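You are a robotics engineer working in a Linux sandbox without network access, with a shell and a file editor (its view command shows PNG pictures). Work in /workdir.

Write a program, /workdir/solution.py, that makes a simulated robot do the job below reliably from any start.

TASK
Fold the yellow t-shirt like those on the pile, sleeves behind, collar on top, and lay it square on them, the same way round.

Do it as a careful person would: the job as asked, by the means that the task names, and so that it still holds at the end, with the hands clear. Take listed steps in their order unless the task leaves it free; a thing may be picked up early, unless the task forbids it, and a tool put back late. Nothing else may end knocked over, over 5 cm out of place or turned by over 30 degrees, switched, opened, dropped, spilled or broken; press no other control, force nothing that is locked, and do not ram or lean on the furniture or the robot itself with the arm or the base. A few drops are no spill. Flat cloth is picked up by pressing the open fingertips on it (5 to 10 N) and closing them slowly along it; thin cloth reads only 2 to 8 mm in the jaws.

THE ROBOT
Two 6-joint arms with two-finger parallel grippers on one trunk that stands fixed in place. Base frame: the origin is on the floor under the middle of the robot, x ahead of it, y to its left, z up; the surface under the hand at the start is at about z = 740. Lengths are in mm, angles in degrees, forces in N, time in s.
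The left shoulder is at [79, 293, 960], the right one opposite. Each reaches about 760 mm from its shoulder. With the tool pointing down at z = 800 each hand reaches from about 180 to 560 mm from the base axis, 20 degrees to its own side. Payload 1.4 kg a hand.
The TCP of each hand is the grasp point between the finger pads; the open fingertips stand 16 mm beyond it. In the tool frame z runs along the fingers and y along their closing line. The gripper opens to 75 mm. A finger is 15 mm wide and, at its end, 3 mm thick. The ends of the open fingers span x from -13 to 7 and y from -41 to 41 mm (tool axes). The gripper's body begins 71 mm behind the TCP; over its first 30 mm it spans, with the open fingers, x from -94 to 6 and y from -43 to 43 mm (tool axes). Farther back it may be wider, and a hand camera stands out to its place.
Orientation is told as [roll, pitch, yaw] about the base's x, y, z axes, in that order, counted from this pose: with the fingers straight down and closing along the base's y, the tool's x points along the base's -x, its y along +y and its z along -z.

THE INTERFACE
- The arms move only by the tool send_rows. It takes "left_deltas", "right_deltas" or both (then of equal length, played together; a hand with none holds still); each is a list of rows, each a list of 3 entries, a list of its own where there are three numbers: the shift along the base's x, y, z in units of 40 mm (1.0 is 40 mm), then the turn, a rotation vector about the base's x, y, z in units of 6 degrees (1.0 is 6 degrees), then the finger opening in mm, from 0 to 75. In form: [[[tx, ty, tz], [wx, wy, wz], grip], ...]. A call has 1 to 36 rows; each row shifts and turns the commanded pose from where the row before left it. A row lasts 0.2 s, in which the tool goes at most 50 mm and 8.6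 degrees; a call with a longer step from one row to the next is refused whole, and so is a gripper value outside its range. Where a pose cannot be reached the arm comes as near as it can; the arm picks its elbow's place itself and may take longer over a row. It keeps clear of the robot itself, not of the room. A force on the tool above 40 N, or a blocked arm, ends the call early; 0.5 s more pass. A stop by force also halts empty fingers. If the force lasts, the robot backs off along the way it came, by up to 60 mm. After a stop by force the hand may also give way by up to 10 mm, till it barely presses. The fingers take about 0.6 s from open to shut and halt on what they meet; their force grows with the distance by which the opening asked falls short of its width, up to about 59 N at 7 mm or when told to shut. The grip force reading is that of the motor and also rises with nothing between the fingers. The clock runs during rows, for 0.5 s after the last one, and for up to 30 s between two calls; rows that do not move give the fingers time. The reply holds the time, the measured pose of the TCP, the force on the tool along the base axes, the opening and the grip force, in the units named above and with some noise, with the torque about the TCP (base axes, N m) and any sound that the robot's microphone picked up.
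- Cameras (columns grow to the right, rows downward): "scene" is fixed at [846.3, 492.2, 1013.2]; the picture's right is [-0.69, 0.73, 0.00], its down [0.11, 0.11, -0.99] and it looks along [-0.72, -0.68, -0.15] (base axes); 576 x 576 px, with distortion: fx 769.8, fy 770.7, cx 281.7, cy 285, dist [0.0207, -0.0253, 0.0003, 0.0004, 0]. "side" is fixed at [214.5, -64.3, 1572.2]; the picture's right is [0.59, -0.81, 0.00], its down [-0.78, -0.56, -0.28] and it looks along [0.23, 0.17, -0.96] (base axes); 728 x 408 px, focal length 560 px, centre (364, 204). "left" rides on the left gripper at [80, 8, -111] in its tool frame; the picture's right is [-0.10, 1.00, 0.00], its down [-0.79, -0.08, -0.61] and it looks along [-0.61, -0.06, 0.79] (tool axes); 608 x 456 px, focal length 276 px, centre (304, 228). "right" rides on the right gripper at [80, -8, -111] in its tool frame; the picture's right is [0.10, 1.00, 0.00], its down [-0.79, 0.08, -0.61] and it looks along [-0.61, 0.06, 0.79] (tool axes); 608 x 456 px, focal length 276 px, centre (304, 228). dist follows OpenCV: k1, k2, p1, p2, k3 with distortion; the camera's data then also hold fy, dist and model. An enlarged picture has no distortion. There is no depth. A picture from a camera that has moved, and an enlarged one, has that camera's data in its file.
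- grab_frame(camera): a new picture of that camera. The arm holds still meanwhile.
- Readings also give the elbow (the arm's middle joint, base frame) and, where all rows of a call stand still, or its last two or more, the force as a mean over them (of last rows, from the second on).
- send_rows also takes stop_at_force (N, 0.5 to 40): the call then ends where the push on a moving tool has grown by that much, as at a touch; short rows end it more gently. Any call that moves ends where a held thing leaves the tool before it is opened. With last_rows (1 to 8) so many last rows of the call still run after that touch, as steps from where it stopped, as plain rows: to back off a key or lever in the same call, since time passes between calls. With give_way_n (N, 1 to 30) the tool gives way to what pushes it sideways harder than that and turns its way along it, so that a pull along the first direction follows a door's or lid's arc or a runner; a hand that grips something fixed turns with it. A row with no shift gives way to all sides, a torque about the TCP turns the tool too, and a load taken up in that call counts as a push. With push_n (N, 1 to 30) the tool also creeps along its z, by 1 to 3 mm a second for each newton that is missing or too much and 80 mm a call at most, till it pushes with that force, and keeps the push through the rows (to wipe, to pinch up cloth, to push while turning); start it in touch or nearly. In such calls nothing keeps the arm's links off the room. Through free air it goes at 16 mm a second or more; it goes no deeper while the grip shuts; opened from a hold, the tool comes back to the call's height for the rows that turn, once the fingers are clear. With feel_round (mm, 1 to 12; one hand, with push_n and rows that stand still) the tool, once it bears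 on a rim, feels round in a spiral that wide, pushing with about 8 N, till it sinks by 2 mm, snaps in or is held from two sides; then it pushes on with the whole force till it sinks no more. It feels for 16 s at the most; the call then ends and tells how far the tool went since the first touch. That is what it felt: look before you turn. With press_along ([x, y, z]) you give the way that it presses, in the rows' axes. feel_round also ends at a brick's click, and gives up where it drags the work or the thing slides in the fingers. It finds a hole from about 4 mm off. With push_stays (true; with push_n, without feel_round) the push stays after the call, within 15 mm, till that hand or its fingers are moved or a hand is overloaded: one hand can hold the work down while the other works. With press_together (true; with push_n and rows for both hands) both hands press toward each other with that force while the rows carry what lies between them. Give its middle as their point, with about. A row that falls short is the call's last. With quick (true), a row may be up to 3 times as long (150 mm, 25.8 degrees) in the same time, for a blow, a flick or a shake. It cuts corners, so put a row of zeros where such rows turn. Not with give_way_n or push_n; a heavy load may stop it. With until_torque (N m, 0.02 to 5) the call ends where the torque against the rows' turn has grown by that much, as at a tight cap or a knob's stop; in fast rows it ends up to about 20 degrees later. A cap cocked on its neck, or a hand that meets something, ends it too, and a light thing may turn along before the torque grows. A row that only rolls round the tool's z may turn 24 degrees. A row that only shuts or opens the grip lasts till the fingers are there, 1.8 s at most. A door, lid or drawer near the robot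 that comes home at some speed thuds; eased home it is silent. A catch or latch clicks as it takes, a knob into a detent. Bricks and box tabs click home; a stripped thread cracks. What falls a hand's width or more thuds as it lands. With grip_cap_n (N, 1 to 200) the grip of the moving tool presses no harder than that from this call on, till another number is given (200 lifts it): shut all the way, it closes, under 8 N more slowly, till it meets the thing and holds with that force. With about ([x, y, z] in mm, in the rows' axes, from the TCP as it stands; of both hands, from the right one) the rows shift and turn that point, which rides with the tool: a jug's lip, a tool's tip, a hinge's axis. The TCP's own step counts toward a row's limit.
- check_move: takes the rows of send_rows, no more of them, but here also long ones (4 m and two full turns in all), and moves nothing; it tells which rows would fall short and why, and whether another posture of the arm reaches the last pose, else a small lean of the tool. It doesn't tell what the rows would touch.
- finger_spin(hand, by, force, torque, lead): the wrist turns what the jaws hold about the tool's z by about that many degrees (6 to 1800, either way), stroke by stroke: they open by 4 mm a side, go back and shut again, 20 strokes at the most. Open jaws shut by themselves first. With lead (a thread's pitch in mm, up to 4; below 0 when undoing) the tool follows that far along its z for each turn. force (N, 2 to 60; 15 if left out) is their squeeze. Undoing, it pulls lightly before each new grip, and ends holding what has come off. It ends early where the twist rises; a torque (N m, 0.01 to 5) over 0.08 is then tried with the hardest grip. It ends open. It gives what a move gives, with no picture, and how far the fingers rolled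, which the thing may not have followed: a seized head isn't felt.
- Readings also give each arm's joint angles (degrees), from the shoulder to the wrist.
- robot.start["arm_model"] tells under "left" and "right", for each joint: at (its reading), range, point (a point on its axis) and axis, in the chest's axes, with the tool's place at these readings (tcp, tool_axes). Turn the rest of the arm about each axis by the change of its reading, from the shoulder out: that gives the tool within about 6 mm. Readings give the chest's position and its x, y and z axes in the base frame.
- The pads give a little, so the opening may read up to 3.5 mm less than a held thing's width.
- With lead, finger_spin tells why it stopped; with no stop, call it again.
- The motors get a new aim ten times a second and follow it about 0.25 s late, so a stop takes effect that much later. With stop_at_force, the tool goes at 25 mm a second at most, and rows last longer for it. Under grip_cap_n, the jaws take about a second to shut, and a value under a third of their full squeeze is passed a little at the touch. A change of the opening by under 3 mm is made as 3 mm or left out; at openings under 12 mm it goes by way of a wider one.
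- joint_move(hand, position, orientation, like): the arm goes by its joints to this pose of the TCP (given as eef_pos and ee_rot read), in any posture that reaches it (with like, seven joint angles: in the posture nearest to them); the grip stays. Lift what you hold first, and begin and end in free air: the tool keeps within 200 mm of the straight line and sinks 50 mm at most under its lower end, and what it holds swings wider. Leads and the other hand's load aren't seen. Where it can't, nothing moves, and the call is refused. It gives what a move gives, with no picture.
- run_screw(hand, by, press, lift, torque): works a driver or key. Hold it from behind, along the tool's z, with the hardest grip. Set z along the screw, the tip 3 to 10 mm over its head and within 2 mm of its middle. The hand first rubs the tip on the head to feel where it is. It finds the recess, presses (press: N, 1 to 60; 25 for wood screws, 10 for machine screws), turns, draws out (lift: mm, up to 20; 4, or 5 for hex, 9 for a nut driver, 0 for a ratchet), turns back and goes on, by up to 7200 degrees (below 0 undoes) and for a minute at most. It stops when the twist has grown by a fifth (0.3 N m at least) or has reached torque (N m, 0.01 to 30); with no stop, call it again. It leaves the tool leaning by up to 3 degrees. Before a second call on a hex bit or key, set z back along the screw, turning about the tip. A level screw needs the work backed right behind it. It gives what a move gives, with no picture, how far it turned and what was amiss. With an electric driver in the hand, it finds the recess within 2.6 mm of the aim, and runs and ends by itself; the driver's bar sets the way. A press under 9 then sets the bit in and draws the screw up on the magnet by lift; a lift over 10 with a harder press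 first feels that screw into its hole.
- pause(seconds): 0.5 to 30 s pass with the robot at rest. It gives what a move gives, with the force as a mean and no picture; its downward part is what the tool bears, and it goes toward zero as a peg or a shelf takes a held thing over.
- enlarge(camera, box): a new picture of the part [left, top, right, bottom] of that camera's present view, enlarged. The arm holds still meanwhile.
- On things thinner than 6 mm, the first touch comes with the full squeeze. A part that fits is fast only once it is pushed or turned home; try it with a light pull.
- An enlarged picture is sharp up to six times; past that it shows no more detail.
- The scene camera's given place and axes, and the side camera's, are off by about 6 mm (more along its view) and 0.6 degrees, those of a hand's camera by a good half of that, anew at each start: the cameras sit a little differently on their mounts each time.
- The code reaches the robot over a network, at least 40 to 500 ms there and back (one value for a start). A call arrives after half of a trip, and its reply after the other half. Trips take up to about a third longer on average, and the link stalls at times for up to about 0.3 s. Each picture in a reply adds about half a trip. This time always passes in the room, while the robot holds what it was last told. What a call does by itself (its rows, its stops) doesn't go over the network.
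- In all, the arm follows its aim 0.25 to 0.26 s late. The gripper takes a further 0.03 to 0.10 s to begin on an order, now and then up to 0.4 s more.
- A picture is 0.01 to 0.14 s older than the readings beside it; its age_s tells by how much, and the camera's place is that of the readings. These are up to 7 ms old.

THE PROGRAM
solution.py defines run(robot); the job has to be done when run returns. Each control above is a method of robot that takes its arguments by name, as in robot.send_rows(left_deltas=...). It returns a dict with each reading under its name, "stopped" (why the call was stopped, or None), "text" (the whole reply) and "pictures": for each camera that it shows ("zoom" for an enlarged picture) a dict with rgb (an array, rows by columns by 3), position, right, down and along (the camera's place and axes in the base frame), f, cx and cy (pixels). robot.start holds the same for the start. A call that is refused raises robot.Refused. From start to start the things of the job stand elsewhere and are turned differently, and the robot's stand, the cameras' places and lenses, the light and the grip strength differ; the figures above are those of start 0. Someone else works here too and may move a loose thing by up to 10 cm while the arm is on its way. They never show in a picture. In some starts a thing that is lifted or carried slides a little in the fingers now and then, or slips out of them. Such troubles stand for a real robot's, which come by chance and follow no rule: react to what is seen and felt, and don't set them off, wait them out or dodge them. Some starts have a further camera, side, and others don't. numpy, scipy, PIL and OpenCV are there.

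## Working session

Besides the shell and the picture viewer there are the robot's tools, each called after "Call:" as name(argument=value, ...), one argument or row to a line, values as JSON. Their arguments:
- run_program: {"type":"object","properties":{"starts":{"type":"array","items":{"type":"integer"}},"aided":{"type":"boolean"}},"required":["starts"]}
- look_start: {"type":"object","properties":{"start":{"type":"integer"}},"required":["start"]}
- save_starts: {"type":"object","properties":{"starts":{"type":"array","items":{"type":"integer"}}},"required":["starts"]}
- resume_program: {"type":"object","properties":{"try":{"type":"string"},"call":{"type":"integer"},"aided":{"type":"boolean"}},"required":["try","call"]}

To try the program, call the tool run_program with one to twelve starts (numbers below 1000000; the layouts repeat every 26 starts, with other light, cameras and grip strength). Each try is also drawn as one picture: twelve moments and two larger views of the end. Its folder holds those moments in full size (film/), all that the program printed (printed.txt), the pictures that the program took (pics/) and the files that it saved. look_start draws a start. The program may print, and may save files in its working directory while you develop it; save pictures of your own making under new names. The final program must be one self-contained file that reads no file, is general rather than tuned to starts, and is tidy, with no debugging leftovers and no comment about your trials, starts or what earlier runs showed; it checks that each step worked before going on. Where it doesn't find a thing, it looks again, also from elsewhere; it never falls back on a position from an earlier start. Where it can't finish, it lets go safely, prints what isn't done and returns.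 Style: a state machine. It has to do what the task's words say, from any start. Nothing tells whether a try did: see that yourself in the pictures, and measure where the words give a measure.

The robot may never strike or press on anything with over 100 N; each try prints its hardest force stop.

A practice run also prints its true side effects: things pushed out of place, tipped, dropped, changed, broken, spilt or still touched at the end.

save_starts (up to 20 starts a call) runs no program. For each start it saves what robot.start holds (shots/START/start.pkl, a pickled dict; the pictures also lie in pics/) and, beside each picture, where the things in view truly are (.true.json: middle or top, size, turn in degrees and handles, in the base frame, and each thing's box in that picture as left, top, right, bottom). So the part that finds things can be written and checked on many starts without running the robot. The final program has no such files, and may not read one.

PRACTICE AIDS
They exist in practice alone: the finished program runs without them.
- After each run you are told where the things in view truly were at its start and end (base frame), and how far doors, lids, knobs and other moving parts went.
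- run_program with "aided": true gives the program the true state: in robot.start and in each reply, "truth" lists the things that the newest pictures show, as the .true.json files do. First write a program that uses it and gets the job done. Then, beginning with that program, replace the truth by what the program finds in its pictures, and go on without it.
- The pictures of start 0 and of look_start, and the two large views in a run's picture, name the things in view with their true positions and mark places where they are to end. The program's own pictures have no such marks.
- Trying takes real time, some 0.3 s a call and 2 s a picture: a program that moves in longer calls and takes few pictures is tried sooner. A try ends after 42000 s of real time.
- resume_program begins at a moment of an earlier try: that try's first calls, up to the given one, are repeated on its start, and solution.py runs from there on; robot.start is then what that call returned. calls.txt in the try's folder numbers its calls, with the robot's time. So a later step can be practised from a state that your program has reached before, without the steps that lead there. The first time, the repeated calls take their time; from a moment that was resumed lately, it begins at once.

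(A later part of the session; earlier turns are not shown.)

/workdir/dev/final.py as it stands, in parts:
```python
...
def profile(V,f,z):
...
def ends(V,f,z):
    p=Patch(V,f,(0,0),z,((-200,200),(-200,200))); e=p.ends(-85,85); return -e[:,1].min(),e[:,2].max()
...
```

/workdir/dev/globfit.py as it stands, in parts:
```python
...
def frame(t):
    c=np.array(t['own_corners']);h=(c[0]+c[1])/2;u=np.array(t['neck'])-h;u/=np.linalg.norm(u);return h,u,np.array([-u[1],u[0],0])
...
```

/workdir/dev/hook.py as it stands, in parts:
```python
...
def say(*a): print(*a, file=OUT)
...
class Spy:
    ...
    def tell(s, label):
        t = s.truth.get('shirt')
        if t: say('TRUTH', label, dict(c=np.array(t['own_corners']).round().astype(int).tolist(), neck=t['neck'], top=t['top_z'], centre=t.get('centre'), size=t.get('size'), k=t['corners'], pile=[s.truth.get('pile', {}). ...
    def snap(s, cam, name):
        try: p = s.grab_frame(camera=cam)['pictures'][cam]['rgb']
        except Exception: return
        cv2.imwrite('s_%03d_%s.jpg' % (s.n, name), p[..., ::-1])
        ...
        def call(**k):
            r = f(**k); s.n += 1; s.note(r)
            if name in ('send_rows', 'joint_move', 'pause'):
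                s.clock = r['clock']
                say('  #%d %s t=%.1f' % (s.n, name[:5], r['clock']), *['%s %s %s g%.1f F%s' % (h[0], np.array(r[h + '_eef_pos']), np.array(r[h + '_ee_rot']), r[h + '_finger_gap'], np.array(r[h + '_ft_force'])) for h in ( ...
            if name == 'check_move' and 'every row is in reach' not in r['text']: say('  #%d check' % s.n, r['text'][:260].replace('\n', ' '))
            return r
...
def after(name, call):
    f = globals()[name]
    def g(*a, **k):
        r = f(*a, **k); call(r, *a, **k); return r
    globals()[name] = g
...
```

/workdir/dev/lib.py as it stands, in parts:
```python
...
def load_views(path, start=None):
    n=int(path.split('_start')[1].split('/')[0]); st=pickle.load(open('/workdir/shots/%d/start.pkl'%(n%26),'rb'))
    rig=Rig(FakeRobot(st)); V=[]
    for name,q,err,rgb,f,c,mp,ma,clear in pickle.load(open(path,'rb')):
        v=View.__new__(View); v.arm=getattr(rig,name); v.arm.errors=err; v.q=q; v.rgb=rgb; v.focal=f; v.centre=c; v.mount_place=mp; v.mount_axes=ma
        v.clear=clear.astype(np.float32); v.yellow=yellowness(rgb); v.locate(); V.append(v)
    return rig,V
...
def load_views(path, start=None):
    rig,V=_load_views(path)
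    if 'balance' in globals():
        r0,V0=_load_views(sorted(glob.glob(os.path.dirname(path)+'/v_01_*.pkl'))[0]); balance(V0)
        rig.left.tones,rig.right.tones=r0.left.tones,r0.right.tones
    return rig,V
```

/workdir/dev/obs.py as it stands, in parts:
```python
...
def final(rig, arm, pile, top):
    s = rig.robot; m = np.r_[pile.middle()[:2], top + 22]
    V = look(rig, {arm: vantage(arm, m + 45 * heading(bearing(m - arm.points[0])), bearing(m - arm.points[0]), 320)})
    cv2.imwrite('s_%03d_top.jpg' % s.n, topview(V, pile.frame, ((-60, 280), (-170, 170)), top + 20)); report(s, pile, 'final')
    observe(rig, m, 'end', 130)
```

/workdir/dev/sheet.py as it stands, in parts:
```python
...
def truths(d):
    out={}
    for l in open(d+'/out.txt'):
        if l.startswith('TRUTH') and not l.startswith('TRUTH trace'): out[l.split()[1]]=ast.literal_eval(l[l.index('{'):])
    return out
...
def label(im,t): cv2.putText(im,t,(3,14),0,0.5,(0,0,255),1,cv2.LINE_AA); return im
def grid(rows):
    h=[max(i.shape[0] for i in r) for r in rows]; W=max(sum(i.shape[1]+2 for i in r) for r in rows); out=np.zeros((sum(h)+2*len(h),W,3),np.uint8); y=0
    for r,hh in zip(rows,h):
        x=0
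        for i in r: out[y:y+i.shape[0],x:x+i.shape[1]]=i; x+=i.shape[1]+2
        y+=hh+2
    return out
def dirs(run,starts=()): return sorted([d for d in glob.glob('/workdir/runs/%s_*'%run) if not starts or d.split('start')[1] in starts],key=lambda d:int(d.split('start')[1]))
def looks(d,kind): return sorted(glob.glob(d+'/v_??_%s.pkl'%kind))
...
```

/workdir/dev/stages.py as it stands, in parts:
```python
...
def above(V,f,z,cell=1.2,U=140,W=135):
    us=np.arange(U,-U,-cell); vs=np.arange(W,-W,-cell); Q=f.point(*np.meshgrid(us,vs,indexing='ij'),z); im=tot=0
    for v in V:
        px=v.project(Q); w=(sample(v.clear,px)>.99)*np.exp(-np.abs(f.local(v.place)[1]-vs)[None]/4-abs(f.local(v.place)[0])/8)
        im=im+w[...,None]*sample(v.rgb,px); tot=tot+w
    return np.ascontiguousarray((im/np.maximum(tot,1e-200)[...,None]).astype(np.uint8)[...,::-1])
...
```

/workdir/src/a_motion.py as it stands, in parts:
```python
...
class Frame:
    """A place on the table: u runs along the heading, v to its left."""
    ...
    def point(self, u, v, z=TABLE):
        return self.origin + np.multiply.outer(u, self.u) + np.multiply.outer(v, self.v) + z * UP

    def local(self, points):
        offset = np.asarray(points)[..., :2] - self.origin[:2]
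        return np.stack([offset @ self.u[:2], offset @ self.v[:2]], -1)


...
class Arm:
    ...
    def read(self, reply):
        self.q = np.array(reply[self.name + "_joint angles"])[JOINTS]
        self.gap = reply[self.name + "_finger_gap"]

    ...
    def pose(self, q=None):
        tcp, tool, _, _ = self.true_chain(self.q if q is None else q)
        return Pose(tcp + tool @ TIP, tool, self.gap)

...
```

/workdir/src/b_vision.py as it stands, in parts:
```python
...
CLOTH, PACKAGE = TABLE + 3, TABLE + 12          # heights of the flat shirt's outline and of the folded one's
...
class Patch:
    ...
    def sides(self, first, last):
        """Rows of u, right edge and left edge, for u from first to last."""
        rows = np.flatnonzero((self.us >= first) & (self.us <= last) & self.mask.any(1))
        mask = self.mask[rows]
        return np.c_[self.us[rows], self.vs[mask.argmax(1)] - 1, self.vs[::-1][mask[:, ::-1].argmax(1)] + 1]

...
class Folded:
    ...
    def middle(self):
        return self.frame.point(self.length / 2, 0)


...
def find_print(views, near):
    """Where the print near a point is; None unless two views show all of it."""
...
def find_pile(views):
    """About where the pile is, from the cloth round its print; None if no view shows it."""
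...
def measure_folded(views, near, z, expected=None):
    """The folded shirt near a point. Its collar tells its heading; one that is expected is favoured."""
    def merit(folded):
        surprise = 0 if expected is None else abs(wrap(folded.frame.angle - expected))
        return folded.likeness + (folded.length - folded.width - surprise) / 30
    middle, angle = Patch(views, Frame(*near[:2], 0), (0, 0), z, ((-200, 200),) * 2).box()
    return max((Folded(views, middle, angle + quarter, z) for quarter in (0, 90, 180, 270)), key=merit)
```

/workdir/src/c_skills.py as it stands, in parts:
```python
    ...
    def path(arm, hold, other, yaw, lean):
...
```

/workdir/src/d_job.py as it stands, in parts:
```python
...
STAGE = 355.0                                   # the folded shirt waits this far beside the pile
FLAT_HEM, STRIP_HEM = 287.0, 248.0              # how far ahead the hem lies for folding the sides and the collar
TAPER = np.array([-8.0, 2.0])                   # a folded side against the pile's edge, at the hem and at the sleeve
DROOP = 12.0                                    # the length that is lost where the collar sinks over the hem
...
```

```bash
cd /workdir && for f in shear arc5 arcpics laid; do echo "== $f"; head -c 900 dev/$f.py; echo; done; ls -d runs/06[5-9]_* runs/07* | sed 's/_start.*//' | sort | uniq -c; ls shots | tr '\n' ' ' | tail -c 500
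```

```text
== shear
import sys,re,glob,numpy as np
for d in sorted(glob.glob('/workdir/runs/%s_*'%sys.argv[1])):
    R={}
    for l in open(d+'/out.txt'):
        if l.startswith('REP'): R.setdefault(l.split()[1],[]).append(np.array(re.findall(r'-?\d+',l),float))
    if 'final' not in R: continue
    f=lambda x:(x[[1,3,5,7,9]]-x[11]).astype(int)
    print(d[-4:],'first',f(R['package'][0]),'pack',f(R['package'][-1]),*[ '%s %s'%(k,f(R[k][-1])-f(R['package'][-1])) for k in ('held','final') if k in R],'c-pile',R['final'][-1][10:12]-R['final'][-1][13:15])

== arc5
import pickle,numpy as np
R=pickle.load(open('/workdir/dev/arc4.pkl','rb'))
for k in range(0,len(R),24):
    for key in ('hem','mid','ch','sh'):
        w=np.array([r[key][1]-r[key][0] for r in R[k:k+24]]); print(key,'%.1f sd %.1f [%d %d]'%(w.mean(),w.std(),w.min(),w.max()),end=' | ')
    print()

== arcpics
import sys; sys.path.insert(0,'/workdir/dev')
from sheet import *
rows=[]
for spec in sys.argv[1:]:
    d=dirs(spec[:3],[spec[4:]])[0]; P=[p for p in sorted(glob.glob(d+'/pics/*.png')) if '/000_' not in p]; last=max(k for k,p in enumerate(P) if 'left' in p)
    rows.append([label(np.ascontiguousarray(cv2.imread(p)[::-1,::-1]),spec+' '+p[-9:-4]) for p in P[last:last+2]])
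cv2.imwrite('dev/v.jpg',grid(rows),[cv2.IMWRITE_JPEG_QUALITY,88])

== laid
"""laid.py RUN ...: resumed lay_on tries"""
import sys; sys.path.insert(0,'/workdir/dev')
from arc import *
rows=[]
for d in [d for r in sys.argv[1:] for d in dirs(r)]:
    n=int(d.split('start')[1]); _,r0,_=cached(glob.glob('/workdir/dev/arc*/*_start%d.pkl'%n)[0]); row=[]
    print(d[-13:],*[l.strip()[:60] for l in open(d+'/out.txt') if l.split()[0] in ('GAP','OVERHANG','MARK','TROUBLE')])
    for kind,z in (('',755),('inspect',825)):
        rig,V=sys.modules['lib']._load_views(sorted(glob.glob(d+'/v_??_%s.pkl'%(kind or 'check_package')))[-1 if kind else 0]); rig.right.tones=r0.right.tones
        pk=measure_folded(V,centre(V),PACKAGE if z<790 else 805); row.append(label(above(V,Frame(*pk.middle()[:2],pk.frame.angle),z,1.2,135,125),d[-13:]))
    for k in ('skim','scoop','laid'): row.insert(-1,cv2.resize(cv2.imread(sorted(glob.glob(d+'/s_*_%s.jpg'%k))[-1])[::-1,::-1][130:430,104:504],(3
     12 runs/065
     12 runs/067
     12 runs/069
      1 runs/071
      1 runs/072
      1 runs/073
      1 runs/074
      1 runs/075
     12 runs/076
     12 runs/078
 5003 5004 5005 5006 5007 5008 5009 5010 5011 5012 5013 5014 5015 5016 5017 5018 5019 52 53 6 6000 6001 6002 6003 6004 6005 6006 6007 6008 6009 6010 6011 6012 6013 6014 6015 6016 6017 6018 6019 6020 6021 6022 6023 6024 6025 6026 6027 6028 6029 6030 6031 6032 6033 6034 6035 6036 6037 6038 6039 6040 6041 6042 6043 6044 6045 6046 6047 6048 6049 6050 6051 6052 6053 6054 6055 6056 6057 6058 6059 6060 6061 6062 6063 6064 6065 6066 6067 6068 6069 6070 6071 6072 6073 6074 6075 6076 6077 6078 6079 7 8 9 
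```

```bash
cd /workdir && cat > dev/arcview.py <<'EOF'
import sys; sys.path.insert(0,'/workdir/dev')
from stages import *
rows=[]
for spec in sys.argv[1:]:
    d=dirs(spec[:3],[spec[4:]])[0]; P=[p for p in sorted(glob.glob(d+'/pics/*.png')) if '/000_' not in p]; last=max(k for k,p in enumerate(P) if 'left' in p)
    rows.append([label(cv2.resize(cv2.imread(p)[:330],None,fx=.6,fy=.6),spec[4:]+p[-14:-4]) for p in P[last-2:last+2]])
cv2.imwrite('/workdir/dev/v.jpg',grid(rows),[cv2.IMWRITE_JPEG_QUALITY,88])
EOF
python3 dev/arcview.py 078:3061 078:3060 078:3054 078:3057
```

```text
(no output)
```

View /workdir/dev/v.jpg

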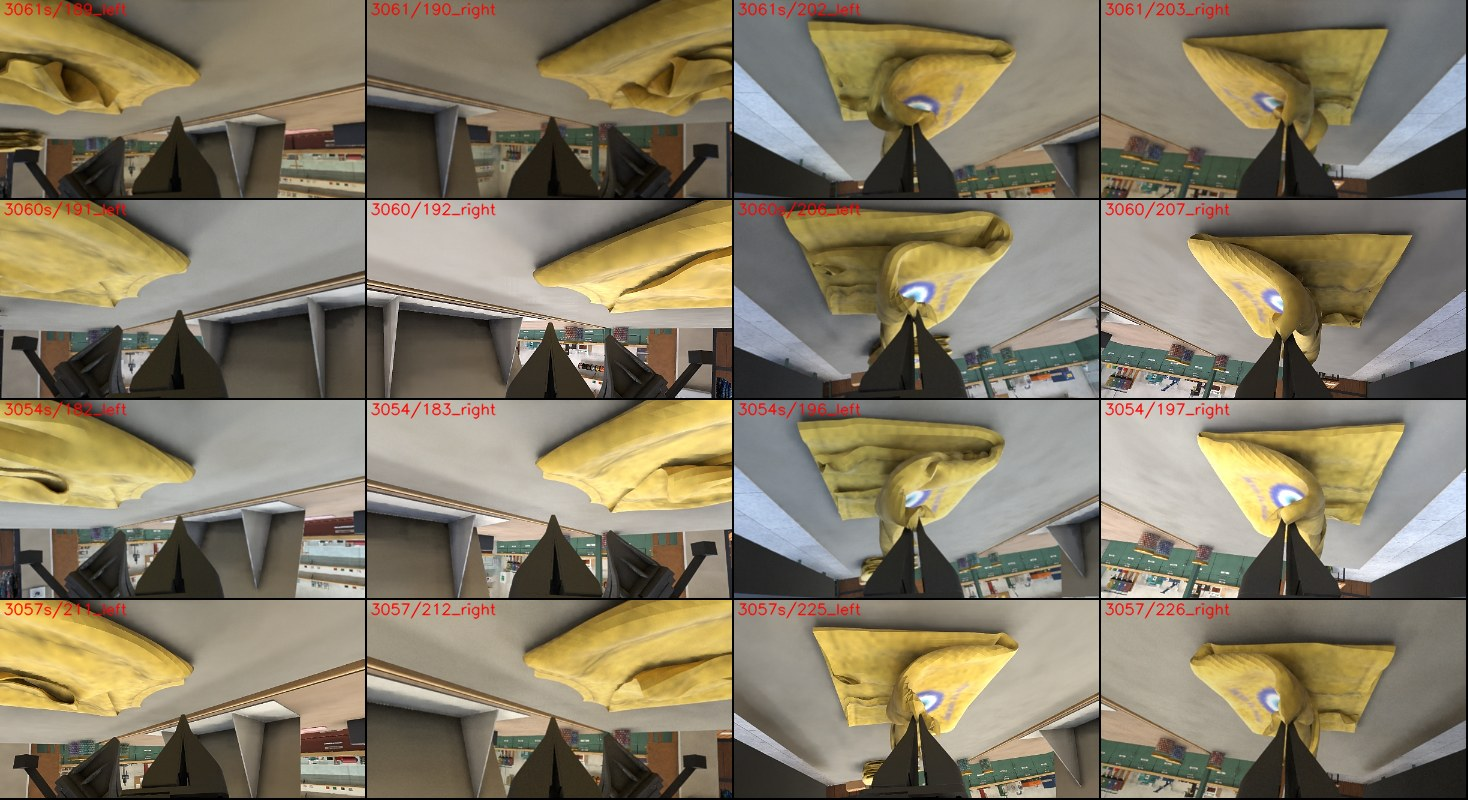

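```bash
cd /workdir && cat dev/arc.py; echo ----; cat dev/arc4.py; ls dev/arc | sed 's/_start.*//' | sort | uniq -c; echo; cat dev/lib.py | head -40
```

```text
"""arc.py RUN ...: cache strip, arc and first package views of clean runs"""
import sys; sys.path.insert(0,'/workdir/dev')
from stages import *
def pack(V): return [(v.arm.name,v.q,v.arm.errors,v.arm.tones,v.rgb,v.focal,v.centre,v.mount_place,v.mount_axes,v.clear.astype(np.uint8)) for v in V]
def centre(V):
    aims=[(v.place,v.rays([304,120])/np.linalg.norm(v.rays([304,120]))) for v in V]
    c=np.mean([p+r*(775-p[2])/r[2] for p,r in aims],0); m=find_print(V,c); return c if m is None else m
def lastpkg(P,last,z,get):
    R=[p for p in P[last+2:] if z(p)>1010]
    for k in range(4,len(R),4):
        if centre(get(R[k:k+4]))[2]>790: return R[k-4:k]
def cache(d):
    out='/workdir/dev/arc/%s.pkl'%os.path.basename(d)
    if os.path.exists(out): return
    try:
        P,pairs,get=setup(d); last=max(k for k,p in enumerate(P) if 'left' in p)
        z=lambda p:json.load(open(p[:-4]+'.json'))['position'][2]
        high=[k for k in range(last) if 'left' in P[k] and z(P[k])>1000][-1]
        R=[p for p in P[last+2:] if z(p)>1010]
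        pickle.dump(dict(strip=pack(pairs(P[high-2:high+2])),near=pack(pairs(P[high+2:high+4])),arc=pack(pairs(P[last:last+2])),pkg=pack(get(R[:4])),last=pack(get(lastpkg(P,last,z,get))),end=pack(get(P[-4:]))),open(out,'wb'))
    except Exception as e: print(d,repr(e))
def cached(path):
    n=int(path.split('_start')[1][:-4]); rig=Rig(FakeRobot(pickle.load(open('/workdir/shots/%d/start.pkl'%n,'rb')))); out={}
    for key,L in pickle.load(open(path,'rb')).items():
        out[key]=[]
        for name,q,err,tones,rgb,f,c,mp,ma,clear in L:
            v=View.__new__(View); v.arm=getattr(rig,name); v.arm.errors=err; v.arm.tones=tones; v.q=q; v.rgb=rgb; v.focal=f; v.centre=c; v.mount_place=mp; v.mount_axes=ma
            v.clear=clear.astype(np.float32); v.yellow=yellowness(rgb); v.locate(); out[key].append(v)
    return n,rig,out
if __name__=='__main__':
    os.makedirs('/workdir/dev/arc',exist_ok=True)
    Pool(2).map(cache,[d for r in sys.argv[1:] for d in dirs(r)],1)
----
import sys; sys.path.insert(0,'/workdir/dev')
from arc2 import *
LAB={2964:15,2965:10,2966:14,2967:9,2968:5,2969:2,2970:11,2971:9,2972:14,2973:19,2974:10,2975:6,2976:8,2977:9,2978:24,2979:6,2980:12,2981:16,2982:10,2983:7,2984:10,2985:22,2986:18,2987:19,2988:12,2989:9,3002:-3,3003:9,3004:10,3005:18,3006:17,3007:11,3008:6,3009:8,3010:21,3011:16,2990:4,2991:9,2992:8,2993:7,2994:4,2995:15,2996:5,2997:21,2998:-5,2999:6,3000:11,3001:6}
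def edge(v,f,us,z):
    vs=np.arange(40,150.); c,b=v.shows(f.point(*np.meshgrid(us,v.arm.side*vs,indexing='ij'),z)); ok=b.any(1)&c.any(1)
    return v.arm.side*np.median(vs[::-1][c[ok][:,::-1].argmax(1)]) if ok.any() else np.nan
def feat(path):
    n,rig,V=cached(path); strip=Folded(V['strip'],np.array([468.,0,740]),0,CLOTH,300); f=strip.frame; S=strip.patch; L=strip.length
    hem=np.median(S.sides(15,70),0)[1:]; sh=np.median(S.sides(L-65,L-35),0)[1:]; mid=np.median(S.sides(160,200),0)[1:]; ch=np.median(S.sides(280,330),0)[1:]
    near=np.array([edge(v,f,np.arange(L-65,L-34,5.),CLOTH+2) for v in V['near'][::-1]])
    fe=np.array([edge(v,f,np.arange(140,171,5.),CLOTH) for v in V['arc'][::-1]])
    low=[]
    for v in V['arc'][::-1]:
        us=np.arange(-50.,320); c,_=v.shows(f.point(*np.meshgrid(us,v.arm.side*np.arange(30,71,4)),PACKAGE)); low.append((np.median(us[c.argmax(1)]),np.median(us[::-1][c[:,::-1].argmax(1)])))
    T=np.array([np.r_[f.local(v.arm.pose(v.q).tip),v.arm.pose(v.q).tip[2]] for v in V['arc'][::-1]]); N=np.array([f.local(v.arm.pose(v.q).tip) for v in V['near'][::-1]])
    res=LAB.get(n,np.nan)-(hem[1]+6-(sh[1]-sh[0])/2)
    return dict(n=n,res=res,near=near-sh,fe=fe-mid,low=np.array(low),dT=T[1]-T[0],dN=N[1,0]-N[0,0],mid=mid,ch=ch,sh=sh,hem=hem,cc=collar_centre(S))
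if __name__=='__main__':
    R=Pool(2).map(feat,sorted(glob.glob('/workdir/dev/arc/*.pkl'))); pickle.dump(R,open('/workdir/dev/arc4.pkl','wb'))
    np.set_printoptions(formatter={'float':lambda v:'%3.0f'%v})
    for r in sorted(R,key=lambda r:r['res']): print(r['n'],'%3.0f'%r['res'],'near',r['near'],'foldside',r['fe'],'hem/fold u',r['low'].T.ravel(),'dT',r['dT'][[0,2]],'dN %3.0f'%r['dN'],'mid',r['mid'],'ch',r['ch'])
    y=np.array([r['res'] for r in R]); print(y.mean(),y.std())
    for k,g in dict(near=lambda r:r['near'].mean(),nl=lambda r:r['near'][1],fe=lambda r:np.nanmean(r['fe']),dfold=lambda r:r['low'][1,1]-r['low'][0,1],du=lambda r:r['dT'][0],dz=lambda r:r['dT'][2],dN=lambda r:r['dN'],cc=lambda r:r['cc'],ch=lambda r:r['ch'].mean()-r['sh'].mean()).items():
        x=np.array([g(r) for r in R]); ok=np.isfinite(x); print(k,'%.2f'%np.corrcoef(x[ok],y[ok])[0,1],'mean %.1f sd %.1f'%(x[ok].mean(),x[ok].std()))
     12 076

import glob,pickle,sys,os
src=''.join(open(f).read() for f in sorted(glob.glob('/workdir/src/[a-y]_*.py')))
exec(compile(src,'src','exec'))
class FakeRobot:
    def __init__(s,st): s.start=st
def truth_frame(t):
    c=np.array(t['own_corners']);h=(c[0]+c[1])/2
    return Frame(h[0],h[1],bearing(np.array(t['neck'])-h))
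np.set_printoptions(linewidth=200,formatter={'float':lambda v:'%6.1f'%v})
def load_views(path, start=None):
    n=int(path.split('_start')[1].split('/')[0]); st=pickle.load(open('/workdir/shots/%d/start.pkl'%(n%26),'rb'))
    rig=Rig(FakeRobot(st)); V=[]
    for name,q,err,rgb,f,c,mp,ma,clear in pickle.load(open(path,'rb')):
        v=View.__new__(View); v.arm=getattr(rig,name); v.arm.errors=err; v.q=q; v.rgb=rgb; v.focal=f; v.centre=c; v.mount_place=mp; v.mount_axes=ma
        v.clear=clear.astype(np.float32); v.yellow=yellowness(rgb); v.locate(); V.append(v)
    return rig,V
_load_views=load_views
def load_views(path, start=None):
    rig,V=_load_views(path)
    if 'balance' in globals():
        r0,V0=_load_views(sorted(glob.glob(os.path.dirname(path)+'/v_01_*.pkl'))[0]); balance(V0)
        rig.left.tones,rig.right.tones=r0.left.tones,r0.right.tones
    return rig,V
```

```bash
cd /workdir && sed -i 's/^TAPER = np.array(\[-8.0, 2.0\])                   /TAPER = np.array([-11.0, -2.0])                 /' src/d_job.py && grep -n "^TAPER" src/d_job.py && cat > dev/x7.py <<'EOF'


def mark(rig, label):
    s = rig.robot; s.snap('right', label); s.tell('@' + label)
    say('TIPS', label, [a.pose().tip.round(1).tolist() for a in rig.arms], [a.goal.tip.round(1).tolist() for a in rig.arms], [a.gap for a in rig.arms])
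def before(name, call):
    f = globals()[name]
    def g(*a, **k):
        call(*a, **k); return f(*a, **k)
    globals()[name] = g
before('fold_collar', lambda rig, strip, *a: (say('FRAME', strip.frame.origin[:2].tolist(), strip.frame.angle, [np.median(strip.patch.sides(*z)[:, 1:], 0).tolist() for z in ((15, 70), (strip.length - 65, strip.length - 35))]), mark(rig, 'strip')))
after('take_shoulders', lambda r, rig, *a: mark(rig, 'pinched'))
after('carry_over', lambda r, rig, paths, toward, steps=None: steps is not None and mark(rig, 'arc' if steps.start is None else 'down'))
after('fold_collar', lambda r, rig, *a: mark(rig, 'let'))
after('collar_paths', lambda r, rig, held, strip, length, pull, sideways: say('SIDEWAYS', sideways))
after('scoop', lambda r, rig, *a: mark(rig, 'scooped'))
before('smooth_out', lambda rig, *a: mark(rig, 'laid'))
EOF
dev/build.sh dev/x7.py
```

```text
8:TAPER = np.array([-11.0, -2.0])                 # a folded side against the pile's edge, at the hem and at the sleeve
```

Call:
run_program(
  starts=[3050,3051,3052,3053,3054,3055,3056,3057,3058,3059,3060,3061],
  aided=true,
)

```text
start 3050: the program ran to its end; ended at 320 s after 279 calls; force stops 0; side effects: none; picture: runs/080_start3050/film.png
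truly, at the start (base frame, mm): yellow t-shirt middle [476.0, 73.0, 742.0], its own corners (two of the hem, then the upper outer ends) [[313.0, -161.0, 742.0], [202.0, 153.0, 742.0], [500.0, 349.0, 743.0], [668.0, -126.0, 743.0]], the middle of its top edge [667.0, 141.0, 742.0], 100% lying open; folded yellow t-shirt middle [367.0, -401.0, 792.0], turned -103.0 degrees; folded yellow t-shirt middle [368.0, -414.0, 771.0], turned -102.0 degrees; folded yellow t-shirt middle [374.0, -408.0, 750.0], turned -105.0 degrees
truly, at the end (base frame, mm): yellow t-shirt middle [360.0, -404.0, 815.0], its own corners (two of the hem, then the upper outer ends) [[448.0, -405.0, 815.0], [428.0, -448.0, 811.0], [390.0, -377.0, 811.0], [378.0, -460.0, 818.0]], the middle of its top edge [468.0, -433.0, 804.0], 27% lying open; folded yellow t-shirt middle [367.0, -401.0, 792.0], turned -103.0 degrees; folded yellow t-shirt middle [368.0, -414.0, 771.0], turned -102.0 degrees; folded yellow t-shirt middle [374.0, -408.0, 750.0], turned -105.0 degrees
The shirt lies folded on the pile.

start 3051: the program ran to its end; ended at 446 s after 309 calls; force stops 0; side effects: none; picture: runs/080_start3051/film.png
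truly, at the start (base frame, mm): yellow t-shirt middle [453.0, 81.0, 742.0], its own corners (two of the hem, then the upper outer ends) [[289.0, -152.0, 742.0], [179.0, 163.0, 742.0], [479.0, 357.0, 743.0], [644.0, -120.0, 743.0]], the middle of its top edge [644.0, 148.0, 742.0], 100% lying open; folded yellow t-shirt middle [415.0, -348.0, 792.0], turned -107.0 degrees; folded yellow t-shirt middle [415.0, -359.0, 771.0], turned -106.0 degrees; folded yellow t-shirt middle [422.0, -353.0, 750.0], turned -108.0 degrees
truly, at the end (base frame, mm): yellow t-shirt middle [408.0, -343.0, 815.0], its own corners (two of the hem, then the upper outer ends) [[489.0, -345.0, 812.0], [470.0, -397.0, 811.0], [418.0, -322.0, 812.0], [425.0, -403.0, 816.0]], the middle of its top edge [515.0, -388.0, 804.0], 28% lying open; folded yellow t-shirt middle [415.0, -348.0, 792.0], turned -107.0 degrees; folded yellow t-shirt middle [415.0, -359.0, 771.0], turned -106.0 degrees; folded yellow t-shirt middle [422.0, -353.0, 750.0], turned -108.0 degrees
The shirt lies folded on the pile.

start 3052: the program ran to its end; ended at 412 s after 309 calls; force stops 0; side effects: none; picture: runs/080_start3052/film.png
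truly, at the start (base frame, mm): yellow t-shirt middle [490.0, 60.0, 742.0], its own corners (two of the hem, then the upper outer ends) [[323.0, -171.0, 742.0], [218.0, 145.0, 742.0], [519.0, 336.0, 743.0], [678.0, -143.0, 743.0]], the middle of its top edge [682.0, 124.0, 742.0], 100% lying open; folded yellow t-shirt middle [399.0, -400.0, 792.0], turned -95.0 degrees; folded yellow t-shirt middle [402.0, -410.0, 771.0], turned -94.0 degrees; folded yellow t-shirt middle [407.0, -407.0, 750.0], turned -97.0 degrees
truly, at the end (base frame, mm): yellow t-shirt middle [387.0, -404.0, 814.0], its own corners (two of the hem, then the upper outer ends) [[486.0, -391.0, 813.0], [463.0, -446.0, 815.0], [386.0, -377.0, 811.0], [400.0, -443.0, 817.0]], the middle of its top edge [499.0, -411.0, 804.0], 28% lying open; folded yellow t-shirt middle [399.0, -400.0, 792.0], turned -95.0 degrees; folded yellow t-shirt middle [402.0, -410.0, 771.0], turned -94.0 degrees; folded yellow t-shirt middle [407.0, -407.0, 750.0], turned -97.0 degrees
The shirt lies folded on the pile.

start 3053: the program ran to its end; ended at 343 s after 284 calls; force stops 0; side effects: none; picture: runs/080_start3053/film.png
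truly, at the start (base frame, mm): yellow t-shirt middle [465.0, 112.0, 742.0], its own corners (two of the hem, then the upper outer ends) [[192.0, 28.0, 742.0], [298.0, 344.0, 742.0], [654.0, 315.0, 743.0], [493.0, -164.0, 743.0]], the middle of its top edge [657.0, 47.0, 742.0], 100% lying open; folded yellow t-shirt middle [383.0, -370.0, 792.0], turned -81.0 degrees; folded yellow t-shirt middle [390.0, -371.0, 771.0], turned -79.0 degrees; folded yellow t-shirt middle [394.0, -364.0, 750.0], turned -82.0 degrees
truly, at the end (base frame, mm): yellow t-shirt middle [371.0, -379.0, 815.0], its own corners (two of the hem, then the upper outer ends) [[463.0, -345.0, 812.0], [461.0, -381.0, 817.0], [376.0, -336.0, 813.0], [399.0, -413.0, 818.0]], the middle of its top edge [477.0, -356.0, 805.0], 27% lying open; folded yellow t-shirt middle [384.0, -370.0, 792.0], turned -81.0 degrees; folded yellow t-shirt middle [390.0, -371.0, 771.0], turned -79.0 degrees; folded yellow t-shirt middle [394.0, -364.0, 750.0], turned -82.0 degrees
The shirt lies folded on the pile.

start 3054: the program ran to its end; ended at 317 s after 283 calls; force stops 0; side effects: none; picture: runs/080_start3054/film.png
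truly, at the start (base frame, mm): yellow t-shirt middle [498.0, -28.0, 742.0], its own corners (two of the hem, then the upper outer ends) [[225.0, -112.0, 742.0], [331.0, 203.0, 742.0], [687.0, 175.0, 743.0], [527.0, -304.0, 743.0]], the middle of its top edge [690.0, -92.0, 742.0], 100% lying open; folded yellow t-shirt middle [357.0, -497.0, 792.0], turned -101.0 degrees; folded yellow t-shirt middle [358.0, -511.0, 771.0], turned -100.0 degrees; folded yellow t-shirt middle [365.0, -505.0, 750.0], turned -102.0 degrees
truly, at the end (base frame, mm): yellow t-shirt middle [343.0, -500.0, 816.0], its own corners (two of the hem, then the upper outer ends) [[424.0, -482.0, 812.0], [404.0, -527.0, 813.0], [335.0, -518.0, 811.0], [364.0, -547.0, 817.0]], the middle of its top edge [454.0, -520.0, 804.0], 28% lying open; folded yellow t-shirt middle [357.0, -497.0, 792.0], turned -101.0 degrees; folded yellow t-shirt middle [358.0, -511.0, 771.0], turned -100.0 degrees; folded yellow t-shirt middle [365.0, -505.0, 750.0], turned -102.0 degrees
The shirt lies folded on the pile.

start 3055: the program ran to its end; ended at 368 s after 282 calls; force stops 0; side effects: none; picture: runs/080_start3055/film.png
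truly, at the start (base frame, mm): yellow t-shirt middle [487.0, 62.0, 742.0], its own corners (two of the hem, then the upper outer ends) [[233.0, -67.0, 742.0], [284.0, 262.0, 742.0], [639.0, 294.0, 743.0], [562.0, -205.0, 743.0]], the middle of its top edge [687.0, 31.0, 742.0], 100% lying open; folded yellow t-shirt middle [371.0, -384.0, 792.0], turned -90.0 degrees; folded yellow t-shirt middle [378.0, -390.0, 771.0], turned -88.0 degrees; folded yellow t-shirt middle [381.0, -385.0, 750.0], turned -91.0 degrees
truly, at the end (base frame, mm): yellow t-shirt middle [361.0, -387.0, 817.0], its own corners (two of the hem, then the upper outer ends) [[428.0, -376.0, 812.0], [418.0, -406.0, 812.0], [385.0, -346.0, 810.0], [400.0, -442.0, 827.0]], the middle of its top edge [461.0, -393.0, 804.0], 25% lying open; folded yellow t-shirt middle [371.0, -384.0, 792.0], turned -90.0 degrees; folded yellow t-shirt middle [378.0, -390.0, 771.0], turned -88.0 degrees; folded yellow t-shirt middle [381.0, -385.0, 750.0], turned -91.0 degrees
The shirt lies folded on the pile.

start 3056: the program ran to its end; ended at 342 s after 302 calls; force stops 0; side effects: none; picture: runs/080_start3056/film.png
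truly, at the start (base frame, mm): yellow t-shirt middle [513.0, 156.0, 742.0], its own corners (two of the hem, then the upper outer ends) [[299.0, -33.0, 742.0], [266.0, 298.0, 742.0], [602.0, 418.0, 743.0], [652.0, -84.0, 743.0]], the middle of its top edge [715.0, 176.0, 742.0], 100% lying open; folded yellow t-shirt middle [519.0, -360.0, 792.0], turned -97.0 degrees; folded yellow t-shirt middle [522.0, -372.0, 771.0], turned -95.0 degrees; folded yellow t-shirt middle [528.0, -368.0, 750.0], turned -98.0 degrees
truly, at the end (base frame, mm): yellow t-shirt middle [501.0, -362.0, 814.0], its own corners (two of the hem, then the upper outer ends) [[581.0, -361.0, 813.0], [567.0, -411.0, 813.0], [530.0, -329.0, 811.0], [543.0, -388.0, 812.0]], the middle of its top edge [613.0, -362.0, 804.0], 30% lying open; folded yellow t-shirt middle [519.0, -361.0, 792.0], turned -97.0 degrees; folded yellow t-shirt middle [522.0, -372.0, 771.0], turned -95.0 degrees; folded yellow t-shirt middle [528.0, -368.0, 750.0], turned -98.0 degrees
The shirt lies folded on the pile.

start 3057: the program ran to its end; ended at 386 s after 312 calls; force stops 0; side effects: none; picture: runs/080_start3057/film.png
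truly, at the start (base frame, mm): yellow t-shirt middle [441.0, -20.0, 742.0], its own corners (two of the hem, then the upper outer ends) [[193.0, -161.0, 742.0], [228.0, 170.0, 742.0], [581.0, 219.0, 743.0], [529.0, -283.0, 743.0]], the middle of its top edge [643.0, -41.0, 742.0], 100% lying open; folded yellow t-shirt middle [388.0, -470.0, 792.0], turned -91.0 degrees; folded yellow t-shirt middle [393.0, -477.0, 771.0], turned -90.0 degrees; folded yellow t-shirt middle [397.0, -473.0, 750.0], turned -92.0 degrees
truly, at the end (base frame, mm): yellow t-shirt middle [382.0, -485.0, 815.0], its own corners (two of the hem, then the upper outer ends) [[465.0, -467.0, 812.0], [451.0, -518.0, 810.0], [388.0, -520.0, 812.0], [423.0, -535.0, 829.0]], the middle of its top edge [497.0, -480.0, 804.0], 28% lying open; folded yellow t-shirt middle [388.0, -470.0, 792.0], turned -91.0 degrees; folded yellow t-shirt middle [393.0, -477.0, 771.0], turned -90.0 degrees; folded yellow t-shirt middle [397.0, -473.0, 750.0], turned -92.0 degrees
The shirt lies folded on the pile.

start 3058: the program ran to its end; ended at 404 s after 306 calls; force stops 0; side effects: none; picture: runs/080_start3058/film.png
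truly, at the start (base frame, mm): yellow t-shirt middle [520.0, 83.0, 742.0], its own corners (two of the hem, then the upper outer ends) [[281.0, -73.0, 742.0], [297.0, 260.0, 742.0], [646.0, 330.0, 743.0], [623.0, -175.0, 743.0]], the middle of its top edge [723.0, 73.0, 742.0], 100% lying open; folded yellow t-shirt middle [421.0, -392.0, 792.0], turned -121.0 degrees; folded yellow t-shirt middle [418.0, -396.0, 771.0], turned -120.0 degrees; folded yellow t-shirt middle [426.0, -394.0, 750.0], turned -122.0 degrees
truly, at the end (base frame, mm): yellow t-shirt middle [412.0, -385.0, 816.0], its own corners (two of the hem, then the upper outer ends) [[473.0, -422.0, 811.0], [454.0, -440.0, 814.0], [474.0, -343.0, 815.0], [404.0, -452.0, 820.0]], the middle of its top edge [513.0, -446.0, 804.0], 27% lying open; folded yellow t-shirt middle [421.0, -392.0, 792.0], turned -121.0 degrees; folded yellow t-shirt middle [418.0, -396.0, 771.0], turned -120.0 degrees; folded yellow t-shirt middle [426.0, -394.0, 750.0], turned -122.0 degrees
The shirt lies folded on the pile.

start 3059: the program ran to its end; ended at 368 s after 307 calls; force stops 0; side effects: none; picture: runs/080_start3059/film.png
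truly, at the start (base frame, mm): yellow t-shirt middle [503.0, 83.0, 742.0], its own corners (two of the hem, then the upper outer ends) [[287.0, -103.0, 742.0], [258.0, 229.0, 742.0], [596.0, 344.0, 743.0], [639.0, -159.0, 743.0]], the middle of its top edge [705.0, 100.0, 742.0], 100% lying open; folded yellow t-shirt middle [433.0, -355.0, 792.0], turned -112.0 degrees; folded yellow t-shirt middle [432.0, -362.0, 771.0], turned -111.0 degrees; folded yellow t-shirt middle [439.0, -357.0, 750.0], turned -114.0 degrees
truly, at the end (base frame, mm): yellow t-shirt middle [419.0, -358.0, 815.0], its own corners (two of the hem, then the upper outer ends) [[506.0, -381.0, 817.0], [488.0, -407.0, 819.0], [441.0, -386.0, 811.0], [423.0, -401.0, 817.0]], the middle of its top edge [518.0, -395.0, 804.0], 27% lying open; folded yellow t-shirt middle [433.0, -355.0, 792.0], turned -112.0 degrees; folded yellow t-shirt middle [432.0, -362.0, 771.0], turned -111.0 degrees; folded yellow t-shirt middle [439.0, -357.0, 750.0], turned -114.0 degrees
The shirt lies folded on the pile.

start 3060: the program ran to its end; ended at 462 s after 306 calls; force stops 0; side effects: none; picture: runs/080_start3060/film.png
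truly, at the start (base frame, mm): yellow t-shirt middle [536.0, 106.0, 742.0], its own corners (two of the hem, then the upper outer ends) [[315.0, -74.0, 742.0], [295.0, 258.0, 742.0], [636.0, 364.0, 743.0], [666.0, -139.0, 743.0]], the middle of its top edge [738.0, 118.0, 742.0], 100% lying open; folded yellow t-shirt middle [435.0, -304.0, 792.0], turned -106.0 degrees; folded yellow t-shirt middle [435.0, -315.0, 771.0], turned -105.0 degrees; folded yellow t-shirt middle [442.0, -309.0, 750.0], turned -108.0 degrees
truly, at the end (base frame, mm): yellow t-shirt middle [418.0, -308.0, 815.0], its own corners (two of the hem, then the upper outer ends) [[509.0, -316.0, 812.0], [481.0, -358.0, 813.0], [441.0, -262.0, 811.0], [427.0, -358.0, 815.0]], the middle of its top edge [530.0, -339.0, 806.0], 27% lying open; folded yellow t-shirt middle [435.0, -304.0, 792.0], turned -106.0 degrees; folded yellow t-shirt middle [435.0, -315.0, 771.0], turned -105.0 degrees; folded yellow t-shirt middle [442.0, -309.0, 750.0], turned -108.0 degrees
The shirt lies folded on the pile.

start 3061: the program ran to its end; ended at 332 s after 283 calls; force stops 0; side effects: none; picture: runs/080_start3061/film.png
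truly, at the start (base frame, mm): yellow t-shirt middle [496.0, -42.0, 742.0], its own corners (two of the hem, then the upper outer ends) [[243.0, -173.0, 742.0], [291.0, 156.0, 742.0], [646.0, 191.0, 743.0], [573.0, -308.0, 743.0]], the middle of its top edge [697.0, -71.0, 742.0], 100% lying open; folded yellow t-shirt middle [491.0, -580.0, 792.0], turned -74.0 degrees; folded yellow t-shirt middle [497.0, -584.0, 771.0], turned -73.0 degrees; folded yellow t-shirt middle [501.0, -575.0, 750.0], turned -76.0 degrees
truly, at the end (base frame, mm): yellow t-shirt middle [477.0, -582.0, 816.0], its own corners (two of the hem, then the upper outer ends) [[535.0, -518.0, 812.0], [550.0, -584.0, 817.0], [528.0, -586.0, 809.0], [532.0, -621.0, 826.0]], the middle of its top edge [581.0, -555.0, 806.0], 27% lying open; folded yellow t-shirt middle [491.0, -580.0, 792.0], turned -74.0 degrees; folded yellow t-shirt middle [497.0, -584.0, 771.0], turned -73.0 degrees; folded yellow t-shirt middle [501.0, -575.0, 750.0], turned -76.0 degrees
The shirt lies folded on the pile.
```

```bash
cd /workdir && cat > dev/steps.py <<'EOF'
"""steps.py RUN: sideways place of the neck through the collar fold, aided"""
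import sys; sys.path.insert(0,'/workdir/dev')
from sheet import *
A=[]
for d in [d for r in sys.argv[1:] for d in dirs(r)]:
    L=open(d+'/out.txt').read().split('\n'); T=truths(d)
    fr=[l for l in L if l.startswith('FRAME')][-1]; n=[float(x) for x in re.findall(r'-?\d+\.?\d*(?:e-?\d+)?',fr)]; f=Frame(*n[:3]); hem,sh=np.array(n[3:5]),np.array(n[5:7])
    sw=float([l for l in L if l.startswith('SIDEWAYS')][-1].split()[1])
    tips={l.split()[1]:np.array([float(x) for x in re.findall(r'-?\d+\.\d+',l)][:12]).reshape(2,2,3) for l in L if l.startswith('TIPS')}
    nv=lambda k:f.local(T['@'+k]['neck'])[1]; hv=lambda k:f.local(np.array(T['@'+k]['c'][:2],float))[:,1].mean(); tv=lambda k:f.local(tips[k][0])[:,1]
    def rel(t,ang):
        g=Frame(0,0,ang); return g.local(t['neck'])[1]-g.local(np.array(t['c'][:2],float))[:,1].mean()
    row=[np.ptp(hem),np.ptp(sh),sw,nv('strip')-sh.mean(),nv('pinched')-nv('strip'),nv('arc')-nv('strip')-.85*sw,nv('down')-nv('strip')-sw,nv('let')-nv('strip')-sw,hv('let')-hv('strip'),(tv('down')-tv('pinched')).mean()-sw,*(tv('pinched')-sh[::-1])]
    A.append(row); print(d[-4:],np.array(row),[l[8:60] for l in L if l.startswith('TROUBLE')],[l[7:13] for l in L if l.startswith('COLLAR')][-1])
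print('      hem  shoulder sideways neck0 | pinched  arc   down   let | hem moved, tips moved, tipL, tipR')
print('mean',np.mean(A,0)); print('sd  ',np.std(A,0))
EOF
python3 dev/steps.py 080
cat > dev/final2.py <<'EOF'
"""final2.py RUN...: as final.py for instrumented runs, with a sheet"""
import sys; sys.path.insert(0,'/workdir/dev')
from final import *
def job2(d):
    _,E=load_views(looks(d,'inspect')[-1]); _,B=load_views(looks(d,'check_pile')[-1]); _,K=load_views(looks(d,'check_package')[-1]); n=d.split('start')[1]
    near=find_pile(E); mark=find_print(B,np.r_[near[:2],802]); pile=measure_folded(B,mark,mark[2]-5); f=Frame(*pile.middle()[:2],pile.frame.angle)
    pk=measure_folded(K,np.r_[pile.frame.point(pile.length/2,STAGE)[:2],764],PACKAGE,pile.frame.angle); g=Frame(*pk.middle()[:2],pk.frame.angle)
    us,b=profile(K,g,752); _,e=profile(E,f,mark[2]+12); m=np.abs(us)<100
    im=above(E,f,mark[2]+16,1.1,135,125)
    cv2.rectangle(im,(int((125-94.5)/1.1),int((135-111)/1.1)),(int((125+94.5)/1.1),int((135+111)/1.1)),(0,0,255),1)
    return [int(n),np.nanmax(b[:,m],1).sum(),*np.nanmax(e[:,m],1),*np.nanmedian(e[:,np.abs(us)<80],1),*ends(E,f,mark[2]+10)],[label(above(K,g,756,1.1,135,115),n),im]
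if __name__=='__main__':
    R=Pool(2).map(job2,[d for r in sys.argv[1:] for d in dirs(r)]); A=np.array([r[0] for r in R]); A=np.c_[A,A[:,2]+A[:,3],A[:,4]+A[:,5],A[:,6]+A[:,7]]
    fmt='%s before %.0f | end max R%.0f L%.0f median R%.0f L%.0f N%.0f F%.0f | end %.0f(%.0f)x%.0f'
    for a in A: print(fmt%(int(a[0]),*a[1:]))
    print(fmt%('mean',*A[:,1:].mean(0))); print(fmt%('sd  ',*A[:,1:].std(0)))
    ims=[i for r in R for i in r[1]]; cv2.imwrite('/workdir/dev/v.jpg',grid([ims[k:k+6] for k in range(0,len(ims),6)]),[cv2.IMWRITE_JPEG_QUALITY,88])
EOF
python3 dev/final2.py 080
```

```text
3050 [ 167.0  174.0   -3.0   -6.3    1.9    0.5    2.3    2.3   -3.7   -0.0  -30.4   30.7] [] 27 8 2
3051 [ 173.0  164.0    0.5  -19.3   -1.0    6.6    9.6   22.4   -3.8    0.5  -30.3   31.3] [] 27 4 2
3052 [ 166.0  170.0   -3.0   -4.4    0.9   -0.7    0.2    8.8    2.1    1.4  -31.4   28.8] [] 27 4 2
3053 [ 156.0  178.0  -10.0  -10.6    0.9    7.0    8.3   13.5    3.3    0.7  -30.6   28.6] [] 27 4 2
3054 [ 168.0  168.0   -1.0    9.4    1.0   -4.9   -6.7  -11.6   -0.8    1.4  -31.4   29.9] [] 27 4 2
3055 [ 164.0  170.0   -2.0   -7.5   -0.1    0.1    0.6    4.8   -3.1   -1.2  -28.6   31.3] [] 27 4 2
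3056 [ 164.0  176.0   -6.0   -0.5    1.0   -0.5   -0.9    2.9   -3.3    0.2  -29.8   30.5] [] 27 8 2
3057 [ 168.0  166.0   -2.0   -1.1    1.0   -4.1   -5.1   -8.5    0.4   -2.8  -30.8   33.8] [] 27 4 2
3058 [ 162.0  162.0   -3.0   -5.1    1.0   -0.2    0.9   -7.6   -3.3   -0.2  -30.0   31.6] [] 27 0 2
3059 [ 162.0  172.0   -4.0   -5.7   -1.1   -0.8    0.3    8.0   -1.9    0.9  -30.5   28.3] [] 27 4 2
3060 [ 164.0  168.0   -3.0   -4.2    0.0   -2.2   -1.9    1.9   -0.9   -1.1  -31.3   30.3] [] 27 8 2
3061 [ 160.0  168.0   -4.0  -10.0    2.0    3.4    6.5   21.0    3.3    1.3  -30.6   29.6] [] 27 0 2
      hem  shoulder sideways neck0 | pinched  arc   down   let | hem moved, tips moved, tipL, tipR
mean [ 164.5  169.7   -3.4   -5.4    0.6    0.4    1.2    4.8   -1.0    0.1  -30.5   30.4]
sd   [   4.2    4.5    2.5    6.5    0.9    3.5    4.7   10.4    2.6    1.2    0.7    1.5]
3050 before 182 | end max R96 L94 median R94 L92 N103 F117 | end 190(185)x220
3051 before 188 | end max R94 L104 median R94 L101 N105 F119 | end 198(194)x224
3052 before 186 | end max R94 L94 median R94 L92 N109 F113 | end 188(186)x222
3053 before 181 | end max R100 L94 median R96 L94 N109 F107 | end 195(190)x216
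3054 before 180 | end max R94 L98 median R92 L98 N117 F115 | end 193(190)x232
3055 before 181 | end max R92 L92 median R90 L92 N107 F117 | end 185(182)x224
3056 before 198 | end max R106 L104 median R96 L100 N117 F109 | end 210(196)x226
3057 before 186 | end max R108 L94 median R104 L94 N111 F121 | end 203(198)x232
3058 before 181 | end max R94 L98 median R92 L94 N111 F119 | end 193(185)x230
3059 before 187 | end max R94 L96 median R92 L94 N113 F113 | end 190(186)x226
3060 before 183 | end max R96 L94 median R94 L90 N113 F111 | end 190(184)x224
3061 before 187 | end max R96 L102 median R92 L100 N117 F109 | end 198(192)x226
mean before 185 | end max R97 L97 median R94 L95 N111 F114 | end 194(189)x225
sd   before 5 | end max R5 L4 median R3 L4 N4 F4 | end 7(5)x5
```

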